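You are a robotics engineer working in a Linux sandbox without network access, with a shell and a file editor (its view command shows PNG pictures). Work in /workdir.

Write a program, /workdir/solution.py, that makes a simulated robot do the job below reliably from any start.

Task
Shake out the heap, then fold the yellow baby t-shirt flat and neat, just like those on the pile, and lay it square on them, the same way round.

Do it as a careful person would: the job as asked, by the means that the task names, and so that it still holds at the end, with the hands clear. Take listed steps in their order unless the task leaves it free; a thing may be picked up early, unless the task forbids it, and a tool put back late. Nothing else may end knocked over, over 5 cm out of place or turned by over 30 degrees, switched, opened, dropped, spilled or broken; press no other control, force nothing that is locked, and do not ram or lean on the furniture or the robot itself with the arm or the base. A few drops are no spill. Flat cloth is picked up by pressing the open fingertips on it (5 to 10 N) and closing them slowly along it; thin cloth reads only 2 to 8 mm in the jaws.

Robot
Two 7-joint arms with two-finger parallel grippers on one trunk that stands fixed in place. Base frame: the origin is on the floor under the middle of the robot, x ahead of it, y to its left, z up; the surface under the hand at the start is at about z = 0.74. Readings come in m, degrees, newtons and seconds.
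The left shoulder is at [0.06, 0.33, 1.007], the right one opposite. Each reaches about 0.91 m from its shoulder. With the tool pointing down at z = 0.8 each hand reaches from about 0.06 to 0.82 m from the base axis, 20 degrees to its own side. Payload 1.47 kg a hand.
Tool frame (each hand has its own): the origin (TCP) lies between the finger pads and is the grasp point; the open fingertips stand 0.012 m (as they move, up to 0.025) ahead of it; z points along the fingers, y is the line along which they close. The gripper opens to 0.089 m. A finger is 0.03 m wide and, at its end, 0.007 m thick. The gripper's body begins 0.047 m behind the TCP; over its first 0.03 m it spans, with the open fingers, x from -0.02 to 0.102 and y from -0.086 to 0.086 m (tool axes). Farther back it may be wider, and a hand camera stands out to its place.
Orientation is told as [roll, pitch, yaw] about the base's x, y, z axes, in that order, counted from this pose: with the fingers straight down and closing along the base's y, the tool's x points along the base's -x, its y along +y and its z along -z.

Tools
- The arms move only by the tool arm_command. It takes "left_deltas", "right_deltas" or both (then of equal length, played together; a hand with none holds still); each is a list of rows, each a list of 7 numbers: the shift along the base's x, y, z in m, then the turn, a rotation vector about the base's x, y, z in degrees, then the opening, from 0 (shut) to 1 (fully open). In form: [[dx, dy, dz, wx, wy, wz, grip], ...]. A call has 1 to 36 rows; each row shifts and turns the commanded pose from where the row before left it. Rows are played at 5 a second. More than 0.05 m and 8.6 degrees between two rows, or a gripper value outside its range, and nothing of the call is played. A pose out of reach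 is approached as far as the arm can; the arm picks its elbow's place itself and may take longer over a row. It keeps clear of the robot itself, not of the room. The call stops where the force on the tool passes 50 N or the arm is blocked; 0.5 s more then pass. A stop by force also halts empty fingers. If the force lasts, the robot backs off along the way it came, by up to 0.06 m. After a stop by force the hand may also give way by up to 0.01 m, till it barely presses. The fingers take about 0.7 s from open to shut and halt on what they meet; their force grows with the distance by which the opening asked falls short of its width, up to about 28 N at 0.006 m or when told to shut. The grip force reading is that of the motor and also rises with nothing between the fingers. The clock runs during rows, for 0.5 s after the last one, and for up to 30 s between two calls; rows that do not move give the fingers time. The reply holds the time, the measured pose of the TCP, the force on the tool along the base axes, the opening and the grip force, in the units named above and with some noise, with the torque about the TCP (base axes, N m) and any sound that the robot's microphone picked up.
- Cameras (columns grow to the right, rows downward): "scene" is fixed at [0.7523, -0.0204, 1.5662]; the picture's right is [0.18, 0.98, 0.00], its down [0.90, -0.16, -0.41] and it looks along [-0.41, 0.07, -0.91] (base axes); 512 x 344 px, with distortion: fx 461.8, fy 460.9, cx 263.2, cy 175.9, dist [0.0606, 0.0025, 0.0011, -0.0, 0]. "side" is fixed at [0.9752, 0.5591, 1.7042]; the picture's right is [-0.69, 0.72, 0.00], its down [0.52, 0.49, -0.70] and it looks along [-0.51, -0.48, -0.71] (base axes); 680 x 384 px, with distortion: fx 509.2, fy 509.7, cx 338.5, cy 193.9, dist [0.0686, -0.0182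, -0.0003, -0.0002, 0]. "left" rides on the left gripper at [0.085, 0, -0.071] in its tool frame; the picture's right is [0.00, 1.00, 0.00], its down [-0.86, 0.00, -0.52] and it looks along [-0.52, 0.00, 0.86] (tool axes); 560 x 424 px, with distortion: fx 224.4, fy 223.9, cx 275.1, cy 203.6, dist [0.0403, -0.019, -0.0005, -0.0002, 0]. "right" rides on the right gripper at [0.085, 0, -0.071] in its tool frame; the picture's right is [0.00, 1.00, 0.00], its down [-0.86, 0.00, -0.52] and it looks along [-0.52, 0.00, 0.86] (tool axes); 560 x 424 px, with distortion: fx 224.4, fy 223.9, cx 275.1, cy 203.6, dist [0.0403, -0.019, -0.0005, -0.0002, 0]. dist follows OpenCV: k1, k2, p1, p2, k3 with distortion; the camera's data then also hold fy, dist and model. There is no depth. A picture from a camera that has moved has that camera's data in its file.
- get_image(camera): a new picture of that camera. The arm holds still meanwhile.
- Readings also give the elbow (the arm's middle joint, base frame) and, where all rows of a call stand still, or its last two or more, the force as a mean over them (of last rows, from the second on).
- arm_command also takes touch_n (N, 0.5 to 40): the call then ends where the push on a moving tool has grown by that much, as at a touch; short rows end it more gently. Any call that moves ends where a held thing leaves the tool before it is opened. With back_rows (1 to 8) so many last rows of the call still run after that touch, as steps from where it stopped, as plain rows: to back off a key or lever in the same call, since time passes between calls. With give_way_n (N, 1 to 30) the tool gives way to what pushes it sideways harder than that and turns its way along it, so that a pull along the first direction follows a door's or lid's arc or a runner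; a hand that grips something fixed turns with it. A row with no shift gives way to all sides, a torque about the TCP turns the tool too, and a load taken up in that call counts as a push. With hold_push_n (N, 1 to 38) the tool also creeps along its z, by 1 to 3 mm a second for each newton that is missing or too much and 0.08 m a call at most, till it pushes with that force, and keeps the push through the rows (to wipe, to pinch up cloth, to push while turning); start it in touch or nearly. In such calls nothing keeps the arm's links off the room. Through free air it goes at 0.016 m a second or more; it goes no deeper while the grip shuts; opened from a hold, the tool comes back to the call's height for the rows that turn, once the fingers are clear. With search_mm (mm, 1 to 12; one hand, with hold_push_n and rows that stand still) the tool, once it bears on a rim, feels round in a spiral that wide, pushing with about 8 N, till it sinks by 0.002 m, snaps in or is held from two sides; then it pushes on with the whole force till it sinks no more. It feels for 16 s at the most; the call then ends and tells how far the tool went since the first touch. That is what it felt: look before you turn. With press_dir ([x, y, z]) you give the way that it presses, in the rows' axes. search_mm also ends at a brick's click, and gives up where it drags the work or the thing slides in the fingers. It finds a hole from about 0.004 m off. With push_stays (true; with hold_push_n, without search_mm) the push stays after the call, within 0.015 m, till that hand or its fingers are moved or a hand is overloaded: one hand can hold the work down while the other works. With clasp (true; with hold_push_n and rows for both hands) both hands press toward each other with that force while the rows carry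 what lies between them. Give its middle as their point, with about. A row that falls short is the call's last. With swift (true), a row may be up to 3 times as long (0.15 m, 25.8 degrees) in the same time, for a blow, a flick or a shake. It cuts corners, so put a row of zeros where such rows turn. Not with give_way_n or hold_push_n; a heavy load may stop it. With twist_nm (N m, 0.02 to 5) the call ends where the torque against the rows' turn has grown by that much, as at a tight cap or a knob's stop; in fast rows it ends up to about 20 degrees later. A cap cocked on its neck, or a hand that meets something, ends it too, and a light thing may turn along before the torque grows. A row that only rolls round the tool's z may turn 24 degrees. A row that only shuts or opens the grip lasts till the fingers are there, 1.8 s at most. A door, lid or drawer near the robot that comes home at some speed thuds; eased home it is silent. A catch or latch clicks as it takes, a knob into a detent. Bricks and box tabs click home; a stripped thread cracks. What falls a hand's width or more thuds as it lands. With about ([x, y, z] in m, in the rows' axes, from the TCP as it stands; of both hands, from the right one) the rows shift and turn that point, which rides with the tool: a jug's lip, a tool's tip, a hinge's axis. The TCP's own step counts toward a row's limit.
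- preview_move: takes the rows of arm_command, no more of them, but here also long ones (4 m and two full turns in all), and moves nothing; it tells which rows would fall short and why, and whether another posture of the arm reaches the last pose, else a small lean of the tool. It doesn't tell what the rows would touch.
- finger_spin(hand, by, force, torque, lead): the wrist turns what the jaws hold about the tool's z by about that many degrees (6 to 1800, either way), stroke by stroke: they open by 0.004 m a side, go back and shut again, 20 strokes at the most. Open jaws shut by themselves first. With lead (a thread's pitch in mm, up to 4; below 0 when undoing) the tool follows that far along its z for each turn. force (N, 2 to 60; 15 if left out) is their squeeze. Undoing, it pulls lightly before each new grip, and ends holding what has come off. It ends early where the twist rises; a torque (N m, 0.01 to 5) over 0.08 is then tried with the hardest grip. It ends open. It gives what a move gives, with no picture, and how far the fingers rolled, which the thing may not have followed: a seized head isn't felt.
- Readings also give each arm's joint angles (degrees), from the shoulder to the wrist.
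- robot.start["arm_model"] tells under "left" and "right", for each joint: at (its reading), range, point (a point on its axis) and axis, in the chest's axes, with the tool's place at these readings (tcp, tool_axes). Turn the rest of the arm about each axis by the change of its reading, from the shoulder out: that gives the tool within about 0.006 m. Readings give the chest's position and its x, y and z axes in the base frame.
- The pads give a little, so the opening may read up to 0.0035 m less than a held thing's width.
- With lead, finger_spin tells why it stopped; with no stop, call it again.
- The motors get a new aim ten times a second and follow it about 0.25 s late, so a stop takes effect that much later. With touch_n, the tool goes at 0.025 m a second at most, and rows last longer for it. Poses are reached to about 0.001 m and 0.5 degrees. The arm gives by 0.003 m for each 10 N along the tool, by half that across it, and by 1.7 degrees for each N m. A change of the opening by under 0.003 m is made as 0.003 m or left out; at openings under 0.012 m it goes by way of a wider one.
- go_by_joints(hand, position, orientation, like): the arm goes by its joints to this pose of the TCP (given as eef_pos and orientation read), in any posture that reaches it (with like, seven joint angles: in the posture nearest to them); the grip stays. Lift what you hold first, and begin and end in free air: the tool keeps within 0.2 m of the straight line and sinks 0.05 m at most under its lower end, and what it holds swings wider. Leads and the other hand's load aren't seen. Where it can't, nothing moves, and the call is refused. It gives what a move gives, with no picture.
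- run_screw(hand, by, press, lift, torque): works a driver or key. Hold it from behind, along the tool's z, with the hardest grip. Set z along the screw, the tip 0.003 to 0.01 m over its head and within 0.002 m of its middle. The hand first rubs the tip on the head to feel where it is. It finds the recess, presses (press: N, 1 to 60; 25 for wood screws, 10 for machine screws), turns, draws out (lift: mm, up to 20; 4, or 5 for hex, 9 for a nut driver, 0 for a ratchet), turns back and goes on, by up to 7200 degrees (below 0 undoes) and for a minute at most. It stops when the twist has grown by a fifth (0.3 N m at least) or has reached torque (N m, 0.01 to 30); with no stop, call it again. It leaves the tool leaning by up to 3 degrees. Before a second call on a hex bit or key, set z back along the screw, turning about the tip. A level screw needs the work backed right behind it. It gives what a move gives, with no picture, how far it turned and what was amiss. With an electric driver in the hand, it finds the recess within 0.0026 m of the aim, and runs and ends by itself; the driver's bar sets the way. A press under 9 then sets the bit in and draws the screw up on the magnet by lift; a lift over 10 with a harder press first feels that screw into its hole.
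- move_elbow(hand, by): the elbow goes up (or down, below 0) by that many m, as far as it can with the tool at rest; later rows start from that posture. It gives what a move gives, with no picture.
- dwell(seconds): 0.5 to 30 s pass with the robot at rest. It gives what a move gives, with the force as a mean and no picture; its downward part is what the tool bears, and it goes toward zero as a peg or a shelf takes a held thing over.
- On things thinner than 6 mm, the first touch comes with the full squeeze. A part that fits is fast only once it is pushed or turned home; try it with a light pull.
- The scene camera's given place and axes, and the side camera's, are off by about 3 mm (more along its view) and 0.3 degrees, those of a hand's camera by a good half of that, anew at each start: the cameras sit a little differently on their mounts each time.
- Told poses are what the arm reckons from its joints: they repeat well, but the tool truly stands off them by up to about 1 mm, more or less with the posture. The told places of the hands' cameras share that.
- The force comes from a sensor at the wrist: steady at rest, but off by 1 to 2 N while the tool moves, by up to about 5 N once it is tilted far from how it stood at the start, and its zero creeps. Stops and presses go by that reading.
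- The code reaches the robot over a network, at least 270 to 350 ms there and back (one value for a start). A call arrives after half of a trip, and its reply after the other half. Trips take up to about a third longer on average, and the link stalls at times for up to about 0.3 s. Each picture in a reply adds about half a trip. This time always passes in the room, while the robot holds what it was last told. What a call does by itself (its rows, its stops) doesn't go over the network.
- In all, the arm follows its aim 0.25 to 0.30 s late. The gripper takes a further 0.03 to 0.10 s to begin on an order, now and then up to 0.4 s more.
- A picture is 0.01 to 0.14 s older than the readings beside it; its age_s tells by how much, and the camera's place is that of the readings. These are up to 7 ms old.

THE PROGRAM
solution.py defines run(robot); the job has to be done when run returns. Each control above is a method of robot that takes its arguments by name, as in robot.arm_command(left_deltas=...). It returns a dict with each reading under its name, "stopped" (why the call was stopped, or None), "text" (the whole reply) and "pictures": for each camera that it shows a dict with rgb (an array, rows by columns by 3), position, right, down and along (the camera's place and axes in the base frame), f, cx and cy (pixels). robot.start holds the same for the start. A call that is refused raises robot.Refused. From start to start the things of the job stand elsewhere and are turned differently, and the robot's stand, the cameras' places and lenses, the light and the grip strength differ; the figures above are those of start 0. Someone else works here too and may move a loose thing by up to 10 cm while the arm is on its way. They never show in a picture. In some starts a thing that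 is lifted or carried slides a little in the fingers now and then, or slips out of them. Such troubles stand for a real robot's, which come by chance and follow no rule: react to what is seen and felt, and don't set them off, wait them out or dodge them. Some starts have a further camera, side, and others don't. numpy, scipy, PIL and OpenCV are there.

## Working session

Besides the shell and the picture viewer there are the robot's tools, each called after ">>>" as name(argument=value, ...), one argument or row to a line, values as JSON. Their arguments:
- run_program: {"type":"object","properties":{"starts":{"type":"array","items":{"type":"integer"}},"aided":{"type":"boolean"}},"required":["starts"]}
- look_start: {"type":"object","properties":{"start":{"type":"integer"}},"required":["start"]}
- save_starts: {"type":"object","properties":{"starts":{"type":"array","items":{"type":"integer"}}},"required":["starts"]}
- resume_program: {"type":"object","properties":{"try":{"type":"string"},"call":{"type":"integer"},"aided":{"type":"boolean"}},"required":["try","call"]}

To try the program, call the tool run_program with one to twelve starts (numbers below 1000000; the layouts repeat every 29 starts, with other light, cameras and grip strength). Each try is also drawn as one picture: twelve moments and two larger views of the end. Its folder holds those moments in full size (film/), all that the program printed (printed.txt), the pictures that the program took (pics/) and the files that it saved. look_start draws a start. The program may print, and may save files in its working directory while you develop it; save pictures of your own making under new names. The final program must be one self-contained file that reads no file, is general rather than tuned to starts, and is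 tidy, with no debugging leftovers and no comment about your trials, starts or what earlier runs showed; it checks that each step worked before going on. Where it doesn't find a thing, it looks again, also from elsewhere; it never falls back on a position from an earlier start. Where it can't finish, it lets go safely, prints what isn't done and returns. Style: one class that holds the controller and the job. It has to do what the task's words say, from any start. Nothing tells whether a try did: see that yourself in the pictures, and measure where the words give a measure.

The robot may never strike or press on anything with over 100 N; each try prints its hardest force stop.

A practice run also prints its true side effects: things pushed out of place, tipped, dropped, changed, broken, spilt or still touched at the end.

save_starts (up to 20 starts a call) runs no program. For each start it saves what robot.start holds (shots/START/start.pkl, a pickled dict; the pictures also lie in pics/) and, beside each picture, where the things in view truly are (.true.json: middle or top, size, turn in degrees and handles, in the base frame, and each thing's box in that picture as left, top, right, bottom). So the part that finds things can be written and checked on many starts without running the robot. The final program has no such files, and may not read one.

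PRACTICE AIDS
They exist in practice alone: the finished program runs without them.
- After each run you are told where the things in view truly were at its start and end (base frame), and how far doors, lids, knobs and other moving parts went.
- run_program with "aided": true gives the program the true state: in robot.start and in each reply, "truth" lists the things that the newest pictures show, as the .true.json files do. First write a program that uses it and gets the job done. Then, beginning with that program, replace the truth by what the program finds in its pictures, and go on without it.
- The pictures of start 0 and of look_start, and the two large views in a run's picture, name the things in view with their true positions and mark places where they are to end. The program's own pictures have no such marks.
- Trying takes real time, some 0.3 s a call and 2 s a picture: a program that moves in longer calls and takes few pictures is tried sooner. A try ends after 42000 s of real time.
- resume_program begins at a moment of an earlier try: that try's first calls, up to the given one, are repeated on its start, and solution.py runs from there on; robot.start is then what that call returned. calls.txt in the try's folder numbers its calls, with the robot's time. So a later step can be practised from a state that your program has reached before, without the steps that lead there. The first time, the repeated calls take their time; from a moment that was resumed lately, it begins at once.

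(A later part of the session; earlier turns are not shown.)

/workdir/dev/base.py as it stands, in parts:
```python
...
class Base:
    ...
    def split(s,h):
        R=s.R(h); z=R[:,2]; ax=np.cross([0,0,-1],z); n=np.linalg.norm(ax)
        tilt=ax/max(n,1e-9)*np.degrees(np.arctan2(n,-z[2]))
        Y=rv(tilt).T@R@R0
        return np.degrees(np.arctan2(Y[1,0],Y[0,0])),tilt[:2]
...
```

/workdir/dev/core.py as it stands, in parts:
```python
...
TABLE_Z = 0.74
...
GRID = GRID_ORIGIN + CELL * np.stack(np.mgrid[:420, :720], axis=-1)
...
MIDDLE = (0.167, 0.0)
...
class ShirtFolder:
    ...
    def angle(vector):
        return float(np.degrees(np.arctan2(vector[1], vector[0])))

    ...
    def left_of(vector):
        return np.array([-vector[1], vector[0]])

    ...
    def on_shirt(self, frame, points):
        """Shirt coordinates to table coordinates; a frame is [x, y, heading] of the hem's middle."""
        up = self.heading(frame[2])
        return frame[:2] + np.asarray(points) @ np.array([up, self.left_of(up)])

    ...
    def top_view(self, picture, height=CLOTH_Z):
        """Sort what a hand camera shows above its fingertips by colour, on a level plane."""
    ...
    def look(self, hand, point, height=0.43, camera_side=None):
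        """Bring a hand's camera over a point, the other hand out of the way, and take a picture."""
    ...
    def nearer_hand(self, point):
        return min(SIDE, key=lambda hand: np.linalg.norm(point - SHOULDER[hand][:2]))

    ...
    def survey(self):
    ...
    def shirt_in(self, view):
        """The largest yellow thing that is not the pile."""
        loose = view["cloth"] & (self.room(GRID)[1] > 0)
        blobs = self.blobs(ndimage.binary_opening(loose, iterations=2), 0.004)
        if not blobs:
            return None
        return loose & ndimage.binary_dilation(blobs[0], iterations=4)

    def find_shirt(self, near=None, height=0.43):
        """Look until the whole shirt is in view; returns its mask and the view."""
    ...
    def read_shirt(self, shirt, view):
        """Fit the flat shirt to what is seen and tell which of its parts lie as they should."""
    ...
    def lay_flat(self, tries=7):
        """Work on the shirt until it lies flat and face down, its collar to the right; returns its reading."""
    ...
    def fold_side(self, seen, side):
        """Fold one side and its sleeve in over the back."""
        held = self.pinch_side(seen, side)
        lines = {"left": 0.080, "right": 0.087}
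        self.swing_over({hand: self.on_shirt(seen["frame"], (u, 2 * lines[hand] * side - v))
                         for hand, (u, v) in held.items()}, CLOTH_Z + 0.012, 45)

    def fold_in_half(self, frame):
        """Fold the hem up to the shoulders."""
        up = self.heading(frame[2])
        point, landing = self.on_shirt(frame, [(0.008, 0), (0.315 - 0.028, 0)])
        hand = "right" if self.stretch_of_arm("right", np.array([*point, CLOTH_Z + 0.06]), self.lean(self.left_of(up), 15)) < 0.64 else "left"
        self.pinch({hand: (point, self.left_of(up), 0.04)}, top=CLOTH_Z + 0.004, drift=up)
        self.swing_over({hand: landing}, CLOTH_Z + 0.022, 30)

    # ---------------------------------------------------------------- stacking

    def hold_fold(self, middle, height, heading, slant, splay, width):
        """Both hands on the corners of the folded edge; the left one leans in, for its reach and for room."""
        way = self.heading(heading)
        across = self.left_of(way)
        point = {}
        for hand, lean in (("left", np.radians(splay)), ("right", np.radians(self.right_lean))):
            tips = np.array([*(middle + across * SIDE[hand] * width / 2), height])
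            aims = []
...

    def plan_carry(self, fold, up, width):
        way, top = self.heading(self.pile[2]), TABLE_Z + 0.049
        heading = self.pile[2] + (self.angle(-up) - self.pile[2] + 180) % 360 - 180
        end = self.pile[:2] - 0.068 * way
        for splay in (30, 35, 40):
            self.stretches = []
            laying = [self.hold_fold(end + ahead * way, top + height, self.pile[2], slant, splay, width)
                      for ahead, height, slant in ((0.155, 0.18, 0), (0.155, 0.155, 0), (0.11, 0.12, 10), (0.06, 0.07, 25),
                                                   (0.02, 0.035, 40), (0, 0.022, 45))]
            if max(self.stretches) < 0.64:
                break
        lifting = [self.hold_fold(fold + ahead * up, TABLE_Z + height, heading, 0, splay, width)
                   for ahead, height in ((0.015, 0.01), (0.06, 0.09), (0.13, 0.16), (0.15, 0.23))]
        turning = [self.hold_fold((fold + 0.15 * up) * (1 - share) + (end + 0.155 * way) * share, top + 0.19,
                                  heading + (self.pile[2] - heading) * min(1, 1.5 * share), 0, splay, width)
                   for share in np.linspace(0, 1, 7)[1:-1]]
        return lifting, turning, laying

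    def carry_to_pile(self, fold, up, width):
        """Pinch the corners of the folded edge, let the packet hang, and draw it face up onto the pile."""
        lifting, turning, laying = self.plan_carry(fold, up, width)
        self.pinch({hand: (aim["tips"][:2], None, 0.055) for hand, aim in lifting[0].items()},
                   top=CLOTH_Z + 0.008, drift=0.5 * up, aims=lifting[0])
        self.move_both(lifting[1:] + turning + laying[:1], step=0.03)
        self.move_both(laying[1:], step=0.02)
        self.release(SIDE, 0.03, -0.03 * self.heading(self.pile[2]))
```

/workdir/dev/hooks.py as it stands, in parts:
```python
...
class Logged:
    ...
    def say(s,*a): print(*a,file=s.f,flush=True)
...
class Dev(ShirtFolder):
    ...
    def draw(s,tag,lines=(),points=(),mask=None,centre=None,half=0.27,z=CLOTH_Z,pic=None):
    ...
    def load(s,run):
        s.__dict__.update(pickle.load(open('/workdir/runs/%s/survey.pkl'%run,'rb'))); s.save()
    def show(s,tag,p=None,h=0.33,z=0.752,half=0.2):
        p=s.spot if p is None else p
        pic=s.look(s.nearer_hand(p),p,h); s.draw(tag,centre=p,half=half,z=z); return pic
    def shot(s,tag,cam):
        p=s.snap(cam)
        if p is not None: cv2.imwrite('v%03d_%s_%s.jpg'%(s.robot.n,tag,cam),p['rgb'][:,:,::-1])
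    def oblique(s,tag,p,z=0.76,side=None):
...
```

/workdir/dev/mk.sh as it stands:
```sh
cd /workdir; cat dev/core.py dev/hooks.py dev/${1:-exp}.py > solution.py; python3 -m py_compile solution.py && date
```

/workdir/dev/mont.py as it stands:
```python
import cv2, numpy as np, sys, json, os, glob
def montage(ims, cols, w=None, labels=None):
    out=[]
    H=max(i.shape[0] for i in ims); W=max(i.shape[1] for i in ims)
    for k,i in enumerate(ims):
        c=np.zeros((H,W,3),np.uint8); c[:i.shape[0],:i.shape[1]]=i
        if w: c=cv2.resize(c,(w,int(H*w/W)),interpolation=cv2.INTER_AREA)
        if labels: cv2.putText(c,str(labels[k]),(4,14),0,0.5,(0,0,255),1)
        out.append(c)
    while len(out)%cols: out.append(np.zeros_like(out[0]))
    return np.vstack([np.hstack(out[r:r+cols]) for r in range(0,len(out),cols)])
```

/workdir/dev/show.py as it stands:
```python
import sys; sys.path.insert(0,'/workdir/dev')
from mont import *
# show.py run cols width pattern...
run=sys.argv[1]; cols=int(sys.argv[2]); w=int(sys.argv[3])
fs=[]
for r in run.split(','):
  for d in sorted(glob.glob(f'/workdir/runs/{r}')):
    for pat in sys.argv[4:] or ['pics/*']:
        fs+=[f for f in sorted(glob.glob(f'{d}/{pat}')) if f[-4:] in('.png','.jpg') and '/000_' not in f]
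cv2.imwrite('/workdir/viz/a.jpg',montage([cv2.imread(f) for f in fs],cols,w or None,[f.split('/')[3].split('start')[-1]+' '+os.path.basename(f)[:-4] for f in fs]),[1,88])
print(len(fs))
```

>>> run_program(
  starts=[24,12,17,9,2,22],
  aided=true,
)

```text
start 24: the program ran to its end; ended at 49 s after 29 calls; force stops 0; side effects: none; picture: runs/012_start24/film.png
truly, at the start (base frame, m): yellow baby t-shirt middle [0.577, 0.021, 0.771], its own corners (two of the hem, then the upper outer ends) [[0.63, 0.048, 0.742], [0.586, 0.044, 0.742], [0.497, 0.072, 0.744], [0.599, -0.082, 0.741]], the middle of its top edge [0.494, -0.021, 0.75], 25% lying open; folded baby t-shirt middle [0.547, -0.404, 0.779], turned -117.0 degrees; folded baby t-shirt middle [0.554, -0.408, 0.759], turned -120.0 degrees; display board middle [0.554, -0.403, 0.744], turned -118.0 degrees
truly, at the end (base frame, m): yellow baby t-shirt middle [0.577, 0.021, 0.771], its own corners (two of the hem, then the upper outer ends) [[0.63, 0.048, 0.742], [0.586, 0.044, 0.742], [0.497, 0.072, 0.744], [0.599, -0.082, 0.741]], the middle of its top edge [0.494, -0.021, 0.75], 25% lying open; folded baby t-shirt middle [0.547, -0.404, 0.779], turned -117.0 degrees; folded baby t-shirt middle [0.554, -0.408, 0.759], turned -120.0 degrees; display board middle [0.554, -0.403, 0.744], turned -118.0 degrees

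start 12: the program ran to its end; ended at 50 s after 29 calls; force stops 0; side effects: none; picture: runs/012_start12/film.png
truly, at the start (base frame, m): yellow baby t-shirt middle [0.512, -0.094, 0.762], its own corners (two of the hem, then the upper outer ends) [[0.536, -0.045, 0.742], [0.57, -0.103, 0.742], [0.545, -0.14, 0.741], [0.44, -0.021, 0.741]], the middle of its top edge [0.522, -0.123, 0.77], 28% lying open; folded baby t-shirt middle [0.486, -0.477, 0.779], turned -97.0 degrees; folded baby t-shirt middle [0.495, -0.482, 0.759], turned -100.0 degrees; display board middle [0.492, -0.473, 0.744], turned -98.0 degrees
truly, at the end (base frame, m): yellow baby t-shirt middle [0.512, -0.094, 0.762], its own corners (two of the hem, then the upper outer ends) [[0.536, -0.045, 0.742], [0.57, -0.103, 0.742], [0.545, -0.14, 0.741], [0.44, -0.021, 0.741]], the middle of its top edge [0.522, -0.123, 0.77], 28% lying open; folded baby t-shirt middle [0.486, -0.477, 0.779], turned -97.0 degrees; folded baby t-shirt middle [0.495, -0.482, 0.759], turned -100.0 degrees; display board middle [0.492, -0.473, 0.744], turned -98.0 degrees

start 17: the program ran to its end; ended at 47 s after 29 calls; force stops 0; side effects: none; picture: runs/012_start17/film.png
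truly, at the start (base frame, m): yellow baby t-shirt middle [0.531, 0.033, 0.762], its own corners (two of the hem, then the upper outer ends) [[0.5, -0.012, 0.742], [0.475, 0.05, 0.742], [0.506, 0.083, 0.741], [0.591, -0.051, 0.741]], the middle of its top edge [0.526, 0.062, 0.77], 28% lying open; folded baby t-shirt middle [0.519, -0.436, 0.779], turned -78.0 degrees; folded baby t-shirt middle [0.528, -0.425, 0.759], turned -81.0 degrees; display board middle [0.524, -0.43, 0.744], turned -79.0 degrees
truly, at the end (base frame, m): yellow baby t-shirt middle [0.531, 0.033, 0.762], its own corners (two of the hem, then the upper outer ends) [[0.5, -0.012, 0.742], [0.475, 0.05, 0.742], [0.506, 0.083, 0.741], [0.591, -0.051, 0.741]], the middle of its top edge [0.526, 0.062, 0.77], 28% lying open; folded baby t-shirt middle [0.519, -0.436, 0.779], turned -78.0 degrees; folded baby t-shirt middle [0.528, -0.425, 0.759], turned -81.0 degrees; display board middle [0.524, -0.43, 0.744], turned -79.0 degrees

start 9: the program ran to its end; ended at 48 s after 29 calls; force stops 0; side effects: none; picture: runs/012_start9/film.png
truly, at the start (base frame, m): yellow baby t-shirt middle [0.559, 0.063, 0.762], its own corners (two of the hem, then the upper outer ends) [[0.536, 0.014, 0.742], [0.501, 0.072, 0.742], [0.527, 0.109, 0.741], [0.632, -0.01, 0.741]], the middle of its top edge [0.55, 0.092, 0.77], 28% lying open; folded baby t-shirt middle [0.553, -0.352, 0.779], turned -57.0 degrees; folded baby t-shirt middle [0.557, -0.341, 0.759], turned -59.0 degrees; display board middle [0.555, -0.345, 0.744], turned -58.0 degrees
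truly, at the end (base frame, m): yellow baby t-shirt middle [0.559, 0.063, 0.762], its own corners (two of the hem, then the upper outer ends) [[0.536, 0.014, 0.742], [0.501, 0.072, 0.742], [0.527, 0.109, 0.741], [0.632, -0.01, 0.741]], the middle of its top edge [0.55, 0.092, 0.77], 28% lying open; folded baby t-shirt middle [0.553, -0.352, 0.779], turned -57.0 degrees; folded baby t-shirt middle [0.557, -0.341, 0.759], turned -59.0 degrees; display board middle [0.555, -0.345, 0.744], turned -58.0 degrees

start 2: the program ran to its end; ended at 48 s after 29 calls; force stops 0; side effects: none; picture: runs/012_start2/film.png
truly, at the start (base frame, m): yellow baby t-shirt middle [0.556, 0.06, 0.762], its own corners (two of the hem, then the upper outer ends) [[0.587, 0.105, 0.742], [0.612, 0.042, 0.742], [0.58, 0.01, 0.741], [0.497, 0.145, 0.741]], the middle of its top edge [0.56, 0.031, 0.77], 28% lying open; folded baby t-shirt middle [0.459, -0.311, 0.779], turned -121.0 degrees; folded baby t-shirt middle [0.466, -0.315, 0.759], turned -123.0 degrees; display board middle [0.466, -0.309, 0.744], turned -122.0 degrees
truly, at the end (base frame, m): yellow baby t-shirt middle [0.556, 0.06, 0.762], its own corners (two of the hem, then the upper outer ends) [[0.587, 0.105, 0.742], [0.612, 0.042, 0.742], [0.58, 0.01, 0.741], [0.497, 0.145, 0.741]], the middle of its top edge [0.56, 0.031, 0.77], 28% lying open; folded baby t-shirt middle [0.459, -0.311, 0.779], turned -121.0 degrees; folded baby t-shirt middle [0.466, -0.315, 0.759], turned -123.0 degrees; display board middle [0.466, -0.309, 0.744], turned -122.0 degrees

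start 22: the program ran to its end; ended at 45 s after 29 calls; force stops 0; side effects: none; picture: runs/012_start22/film.png
truly, at the start (base frame, m): yellow baby t-shirt middle [0.412, 0.217, 0.771], its own corners (two of the hem, then the upper outer ends) [[0.464, 0.247, 0.742], [0.42, 0.239, 0.742], [0.329, 0.262, 0.744], [0.441, 0.115, 0.741]], the middle of its top edge [0.333, 0.169, 0.75], 25% lying open; folded baby t-shirt middle [0.388, -0.26, 0.779], turned -59.0 degrees; folded baby t-shirt middle [0.392, -0.251, 0.759], turned -62.0 degrees; display board middle [0.39, -0.253, 0.744], turned -60.0 degrees
truly, at the end (base frame, m): yellow baby t-shirt middle [0.412, 0.217, 0.771], its own corners (two of the hem, then the upper outer ends) [[0.464, 0.247, 0.742], [0.42, 0.239, 0.742], [0.329, 0.262, 0.744], [0.441, 0.115, 0.741]], the middle of its top edge [0.333, 0.169, 0.75], 25% lying open; folded baby t-shirt middle [0.388, -0.26, 0.779], turned -59.0 degrees; folded baby t-shirt middle [0.392, -0.251, 0.759], turned -62.0 degrees; display board middle [0.39, -0.253, 0.744], turned -60.0 degrees
```

```bash
cd /workdir; for s in 24 12 17 9 2 22; do echo == $s; grep 'stretch\|!\|Error' runs/012_start$s/log.txt | sed 's/out of reach, approached as far as the arm can//' | cut -c1-170; grep err runs/012_start$s/log.txt | python3 -c "
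import sys,re,numpy as np
print(*['%d/%d'%tuple(round(1e3*np.linalg.norm(np.array(x.split(),float))) for x in re.findall(r'\[([^\]]*)\]',l)[:2]) for l in sys.stdin])"; done; grep err runs/012_start24/log.txt | cut -d']' -f3; python3 dev/show.py '012*' 6 330 'v*_p_*.jpg'
```

```text
== 24
stretch [0.652 0.635 0.652 0.635 0.635 0.635 0.635 0.635 0.635 0.635 0.635 0.635]
    ! left hand : row 2 (row 2: the arm would meet the other arm; short by 0.003 m and 0.0 degrees)
    ! left hand : row 3 (row 3: the arm is stretched; short by 0.007 m and 2.0 degrees)
    ! left hand : row 1 (row 1: the arm is stretched; short by 0.009 m and 1.0 degrees)
1/2 0/1 1/1 3/0 1/1 2/1 2/0 0/0 1/1 7/0 9/0 1/1 1/1 0/1 0/0
== 12
stretch [0.64  0.635 0.641 0.635 0.635 0.635 0.635 0.635 0.635 0.635 0.635 0.635]
1/1 0/2 1/1 1/1 1/1 1/1 2/0 1/1 1/1 2/1 1/0 1/1 1/0 1/2 1/0
== 17
stretch [0.635 0.635 0.635 0.635 0.635 0.635 0.635 0.635 0.635 0.635 0.635 0.635]
1/2 2/2 0/2 1/0 1/0 0/1 1/0 1/1 1/0 1/1 1/0 2/1 1/1 0/0 1/0
== 9
stretch [0.635 0.635 0.635 0.635 0.635 0.635 0.635 0.635 0.635 0.635 0.635 0.635]
    ! left hand : row 2 (row 2: the arm would meet the other arm; short by 0.032 m and 0.0 degrees)
1/1 1/2 1/1 33/1 1/1 1/0 1/0 1/0 1/1 2/1 1/0 1/1 1/2 1/1 0/1
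== 2
stretch [0.635 0.635 0.635 0.635 0.635 0.635 0.635 0.635 0.635 0.635 0.635 0.635]
    ! right hand : row 3 (row 3: the arm would meet the robot's body; short by 0.017 m and 4.0 degrees)
    ! right hand : row 1 (row 1: the arm would meet the robot's body; short by 0.022 m and 5.0 degrees)
    ! right hand : row 4 (row 4: joint 4, 7 at its end (1 is at the shoulder); short by 0.01 m and 0.0 degrees)
1/2 0/1 0/1 1/1 0/0 1/0 0/1 1/1 2/0 2/1 2/1 1/1 1/2 2/16 12/40
== 22
stretch [0.635 0.635 0.635 0.635 0.635 0.635 0.635 0.635 0.635 0.635 0.635 0.635]
    ! left hand : row 3 (row 3: the arm would meet the other arm; short by 0.013 m and 3.0 degrees)
    ! left hand : row 1 (row 1: the arm would meet the other arm; short by 0.02 m and 4.0 degrees)
    ! left hand : row 3 (row 3: the arm would meet the other arm; short by 0.009 m and 0.0 degrees)
2/1 1/1 1/1 1/1 1/1 1/1 1/0 0/0 1/0 0/0 1/1 1/0 1/1 13/1 36/12
 [-3.6, 22.1, 55.2, 120.0, -79.4, 44.2, 103.0
 [4.1, 27.7, 54.2, 111.9, -78.3, 50.9, 101.3
 [15.7, 37.4, 52.8, 97.9, -79.5, 60.4, 100.1
 [18.6, 35.7, 54.6, 89.4, -72.9, 66.4, 92.0
 [1.3, 36.7, 63.8, 96.6, -73.0, 44.2, 63.9
 [-5.2, 53.3, 73.1, 88.6, -65.4, 38.8, 20.6
 [9.5, 71.4, 81.3, 53.1, -49.8, 59.5, -31.8
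 [15.1, 79.7, 85.0, 46.0, -55.4, 45.1, -81.0
 [20.2, 84.3, 83.2, 43.8, -60.5, 28.1, -88.5
 [37.5, 90.7, 87.7, 20.3, -49.1, 20.1, -116.3
 [38.6, 87.9, 65.1, 22.2, -13.9, 14.3, -130.9
 [28.5, 73.5, 47.3, 49.0, -9.5, 17.4, -103.4
 [29.0, 71.6, 43.0, 47.7, -5.3, 36.8, -89.8
 [18.4, 65.7, 46.5, 81.9, -9.0, 2.4, -97.8
 [16.1, 66.4, 47.4, 89.6, -11.6, -7.7, -100.4
36
```

View /workdir/viz/a.jpg

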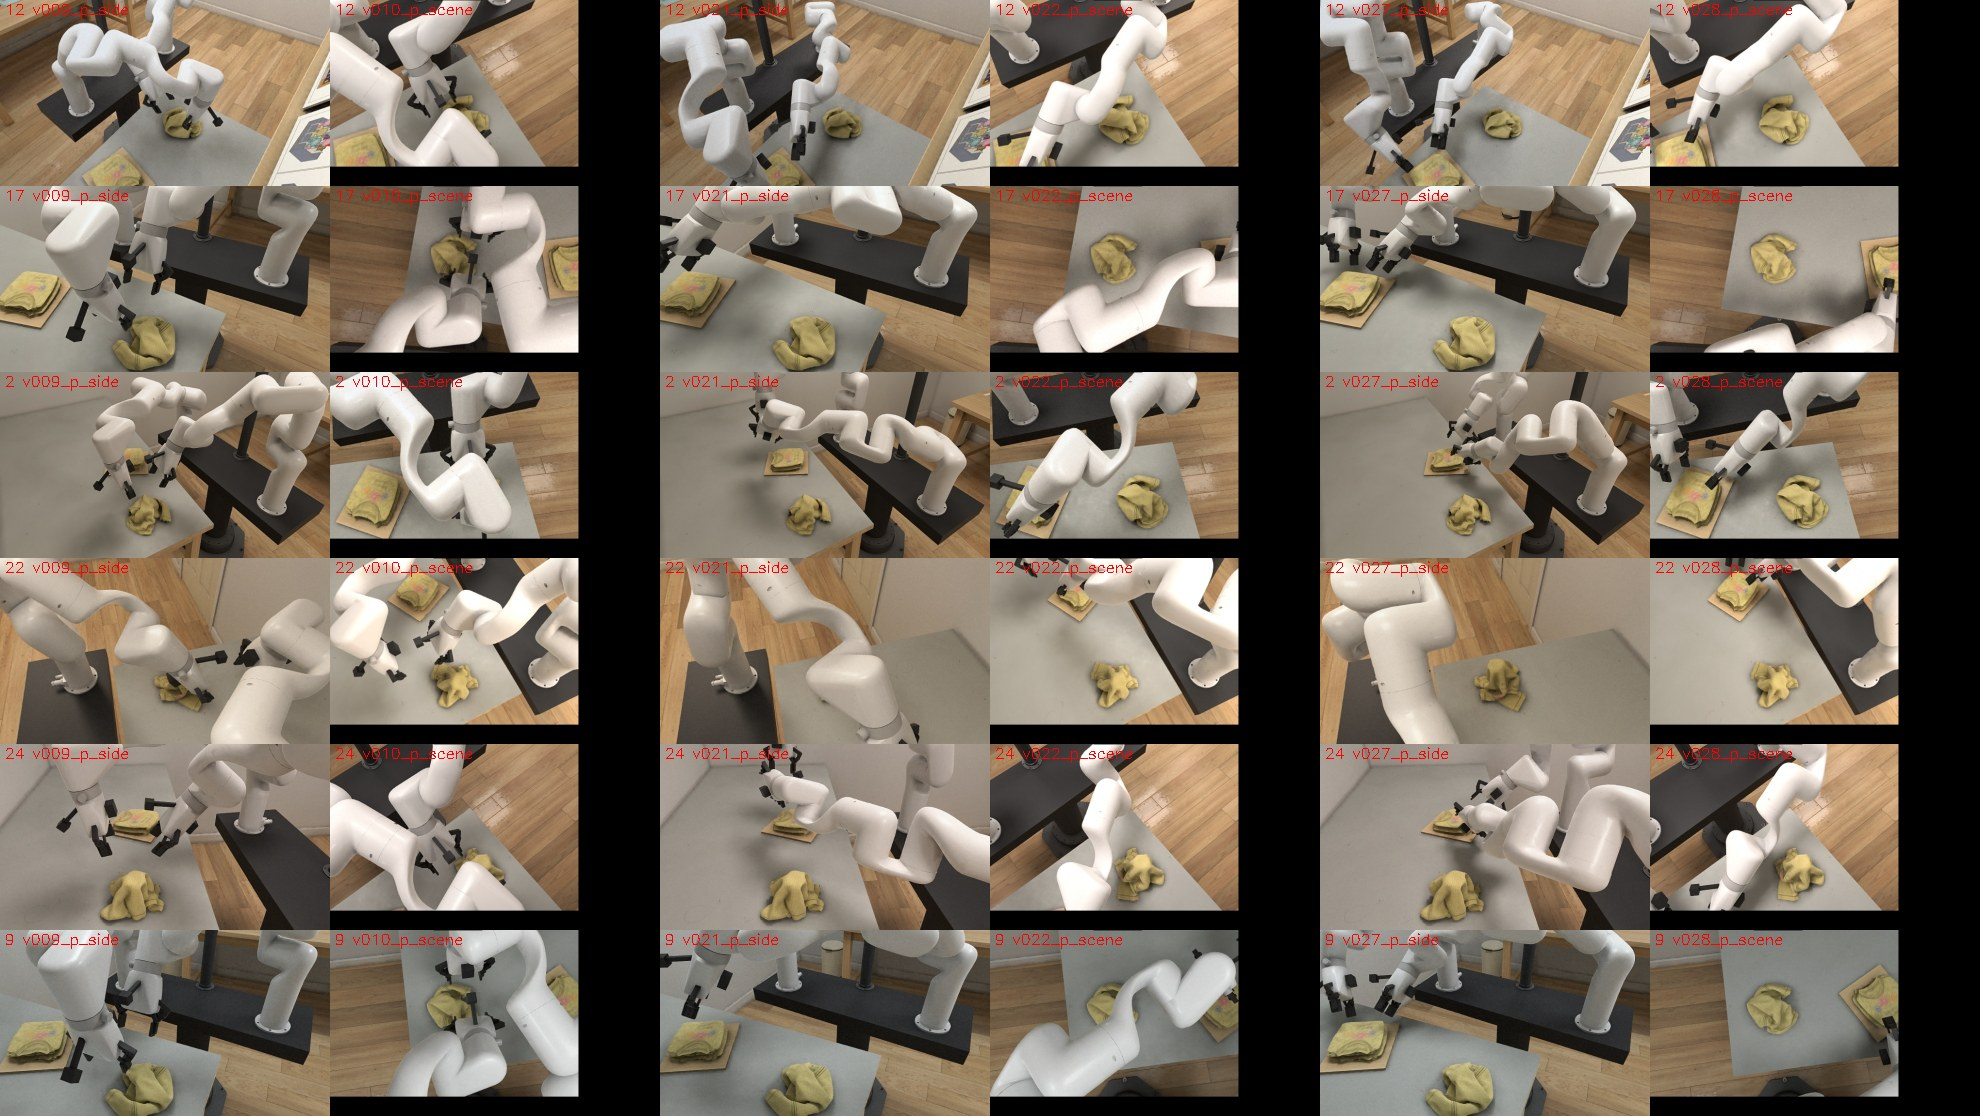

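```bash
cd /workdir; python3 - <<'EOF'
s=open('dev/core.py').read()
a=s.index('    def plan_carry(self'); b=s.index('    def carry_to_pile(self')
s=s[:a]+'''    def plan_carry(self, fold, up, width):
        way, top = self.heading(self.pile[2]), TABLE_Z + 0.049
        heading = self.pile[2] + (self.angle(-up) - self.pile[2] + 180) % 360 - 180
        end = self.pile[:2] - 0.068 * way
        slant = np.interp(end[0], [0.32, 0.46], [15, 40])
        for splay in (30, 35, 40):
            self.stretches = []
            laying = [self.hold_fold(end + ahead * way, top + height, self.pile[2], slant * share, splay, width)
                      for ahead, height, share in ((0.155, 0.18, 0), (0.155, 0.155, 0), (0.11, 0.12, 0.2), (0.06, 0.07, 0.5),
                                                   (0.02, 0.035, 0.9), (0, 0.022, 1))]
            if max(self.stretches) < 0.64:
                break
        lifting = [self.hold_fold(fold + ahead * up, TABLE_Z + height, heading - turn, 0, splay, width)
                   for ahead, height, turn in ((0.015, 0.01, 0), (0.05, 0.09, 3), (0.11, 0.16, 12), (0.14, 0.23, 30))]
        turning = [self.hold_fold((fold + 0.14 * up) * (1 - share) + (end + 0.155 * way) * share, top + 0.19,
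                                  np.interp(share, [0, 0.7], [heading - 30, self.pile[2]]), 0, splay, width)
                   for share in np.linspace(0, 1, 7)[1:-1]]
        return lifting, turning, laying

'''+s[b:]
s=s.replace('''    # ---------------------------------------------------------------- stacking
''','''    def measure_packet(self, frame, height, near):
        """Look at the folded shirt: the ends of its extent along and across the frame."""
        view = self.top_view(self.look(self.nearer_hand(near), near, 0.36), TABLE_Z + height)
        shirt = self.shirt_in(view)
        if shirt is None:
            raise RuntimeError("the shirt is not where it was folded")
        up = self.heading(frame[2])
        return (GRID[shirt] - frame[:2]) @ np.array([up, self.left_of(up)]).T

    # ---------------------------------------------------------------- stacking
''')
open('dev/core.py','w').write(s)
EOF
cat > dev/exp.py <<'EOF'
class Dev2(Dev):
    def move_both(s,w,**k):
        r=super().move_both(w,**k)
        if k.get('step',1)<=0.03: s.shot('carry','left'); s.shot('carry','right')
        return r
def ext(j,pts,tag):
    lo,hi=np.percentile(pts,[0.3,99.7],axis=0)
    j.say('   ',tag,'u',lo[0].round(3),hi[0].round(3),'widths',[(round(u,2),*np.round([pts[abs(pts[:,0]-u)<.004,1].min(),pts[abs(pts[:,0]-u)<.004,1].max()],3).tolist()) for u in np.linspace(lo[0]+.02,hi[0]-.04,4).tolist()])
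def back(j,seen):
    f=seen['frame']; c=j.on_shirt(f,MIDDLE)
    for side in (-1,1): j.fold_side(seen,side)
    pts=j.measure_packet(f,0.008,c); j.draw('side',centre=c,half=0.2,z=0.748); ext(j,pts,'strip')
    j.fold_in_half(f); c=j.on_shirt(f,(0.245,0))
    pts=j.measure_packet(f,0.012,c); j.draw('half',centre=c,half=0.14,z=0.752); ext(j,pts,'packet')
    u=np.percentile(pts[:,0],1.5)-0.002; v=np.percentile(pts[pts[:,0]<u+0.04,1],[1,99])
    j.carry_to_pile(j.on_shirt(f,(u,v.mean())),j.heading(f[2]),v[1]-v[0]-0.03)
    j.show('end',j.pile[:2],z=0.803,half=0.14); j.oblique('obl',j.pile[:2],0.8,np.array([0,1.]))
def run(robot):
    j=Dev2(robot); n=int(os.getcwd().split('start')[-1].split('_')[0].split('/')[0])
    try:
        if j.state['time']>1:
            j.load('009_start%d'%n); seen=j.read_shirt(*j.find_shirt())
        else:
            j.flap=[0,0.08][n%2]
            j.survey(); seen=j.lay_flat(7)
        back(j,seen)
    except Exception as e:
        j.say(traceback.format_exc()); print('ERR',e)
EOF
sh dev/mk.sh
```

```text
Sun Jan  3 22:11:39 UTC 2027
```

>>> resume_program(
  try="009_start9",
  call=77,
  aided=true,
)

```text
start 9: the program ran to its end; ended at 261 s after 21 calls; force stops 0; side effects: none; picture: runs/013_start9/film.png
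truly, at the start (base frame, m): yellow baby t-shirt middle [0.559, 0.063, 0.762], its own corners (two of the hem, then the upper outer ends) [[0.536, 0.014, 0.742], [0.501, 0.072, 0.742], [0.527, 0.109, 0.741], [0.632, -0.01, 0.741]], the middle of its top edge [0.55, 0.092, 0.77], 28% lying open; folded baby t-shirt middle [0.553, -0.352, 0.779], turned -57.0 degrees; folded baby t-shirt middle [0.557, -0.341, 0.759], turned -59.0 degrees; display board middle [0.555, -0.345, 0.744], turned -58.0 degrees
truly, at the end (base frame, m): yellow baby t-shirt middle [0.52, -0.022, 0.747], its own corners (two of the hem, then the upper outer ends) [[0.484, 0.154, 0.751], [0.58, 0.146, 0.755], [0.495, -0.098, 0.761], [0.521, -0.087, 0.757]], the middle of its top edge [0.502, -0.175, 0.742], 57% lying open; folded baby t-shirt middle [0.557, -0.341, 0.759], turned -59.0 degrees; folded baby t-shirt middle [0.553, -0.352, 0.779], turned -57.0 degrees; display board middle [0.555, -0.345, 0.744], turned -58.0 degrees
ERR the right hand holds no cloth
```

```bash
cd /workdir; cat > dev/lg.sh <<'EOF'
grep -h 'pinch/pinch w.*g0.00\|pic.*top_z\|!\|widths\|Error\|LETGO' "$@" | sed 's/own_corners.*lies/lies/; s/out of reach, approached as far as the arm can//' | cut -c1-200
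EOF
sh dev/lg.sh runs/013_start9/log.txt; python3 dev/show.py '013_start9' 4 480 'v*side.jpg' 'v*half.jpg' 'v*end.jpg' 'v*obl*.jpg' 'v*carry*.jpg'
```

```text
[2] pic left {'lies_open': 0.93, 'top_z': 0.766}
[4] pic right {'lies_open': 0.93, 'top_z': 0.766}
[6] pic right {'lies_open': 0.93, 'top_z': 0.766}
[9] pinch_side/pinch/pinch w86 t226.2 L [0.428, 0.145, 0.767] [0, 0, -96] F[-0.9, -1.3, 7.3] g0.0024 R [0.362, -0.063, 0.769] [0, 0, 84] F[-0.6, 1.0, 6.4] g0.0064
[14] pinch_side/pinch/pinch w201 t243.1 L [0.645, 0.123, 0.766] [0, 0, -95] F[-0.4, -1.1, 7.0] g0.0040 R [0.69, -0.101, 0.767] [0, 0, 84] F[0.3, 0.0, 6.8] g0.0028
[18] pic right {'lies_open': 0.57, 'top_z': 0.772}
    strip u -0.002 0.333 widths [(0.02, -0.08, 0.077), (0.11, -0.083, 0.082), (0.2, -0.081, 0.083), (0.29, -0.08, 0.082)]
    ! right hand : row 3 (row 3: joint 1 at its end (1 is at the shoulder); short by 0.079 m and 5.0 degrees)
    ! right hand : row 1 (row 1: joint 1 at its end (1 is at the shoulder); short by 0.024 m and 0.0 degrees)
[21] fold_in_half/pinch/pinch w268 t260.9 L [0.38, 0.459, 1.02] [0, 0, -135] F[-0.3, -0.3, 0.3] g0.0248 R [0.513, 0.084, 0.866] [-1, 4, 176] F[0.3, -0.1, 0.3] g0.0000
    raise RuntimeError(f"the {hand} hand holds no cloth")
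RuntimeError: the right hand holds no cloth
1
```

View /workdir/viz/a.jpg

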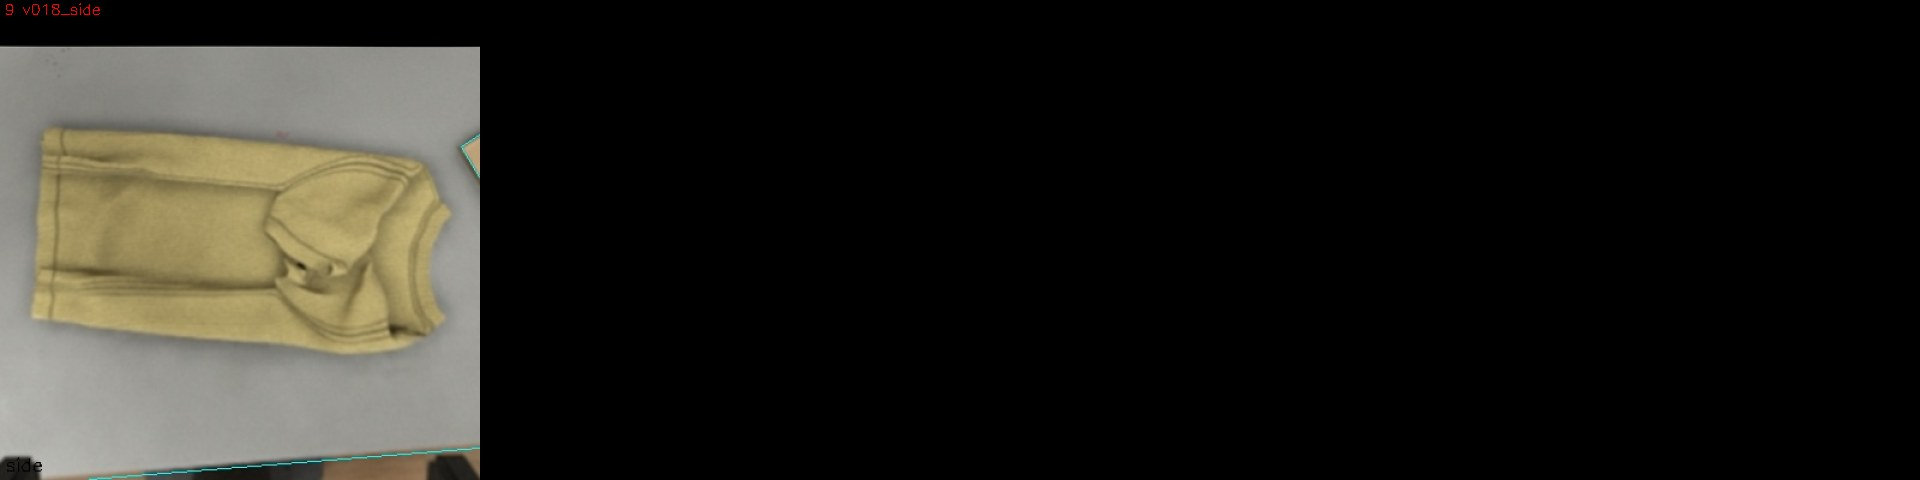

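```bash
cd /workdir; ls; ls dev runs | head -100; wc -l dev/*.py
```

```text
__pycache__
dev
pics
runs
shots
solution.py
start0
viz
dev:
__pycache__
base.py
col.py
core.py
core_008.py
exp.py
fake.py
geo.py
hooks.py
lg.sh
mk.sh
mont.py
o.py
panto.py
show.py
t1.py
t2.py
t3.py
t4.py
t5.py
t6.py

runs:
004_start0
005_start0
006_start0
006_start1
006_start4
007_start4
008_start0
008_start1
008_start10
008_start11
008_start12
008_start13
008_start19
008_start2
008_start22
008_start3
008_start5
008_start9
009_start0
009_start1
009_start10
009_start11
009_start12
009_start13
009_start19
009_start2
009_start22
009_start3
009_start5
009_start9
010_start9
011_start22
012_start12
012_start17
012_start2
012_start22
012_start24
012_start9
013_start9
  107 dev/base.py
   22 dev/col.py
  721 dev/core.py
  553 dev/core_008.py
   28 dev/exp.py
   22 dev/fake.py
   27 dev/geo.py
   83 dev/hooks.py
   11 dev/mont.py
   14 dev/o.py
   15 dev/panto.py
   11 dev/show.py
   16 dev/t1.py
    5 dev/t2.py
    4 dev/t3.py
   12 dev/t4.py
   16 dev/t5.py
   13 dev/t6.py
 1680 total
```

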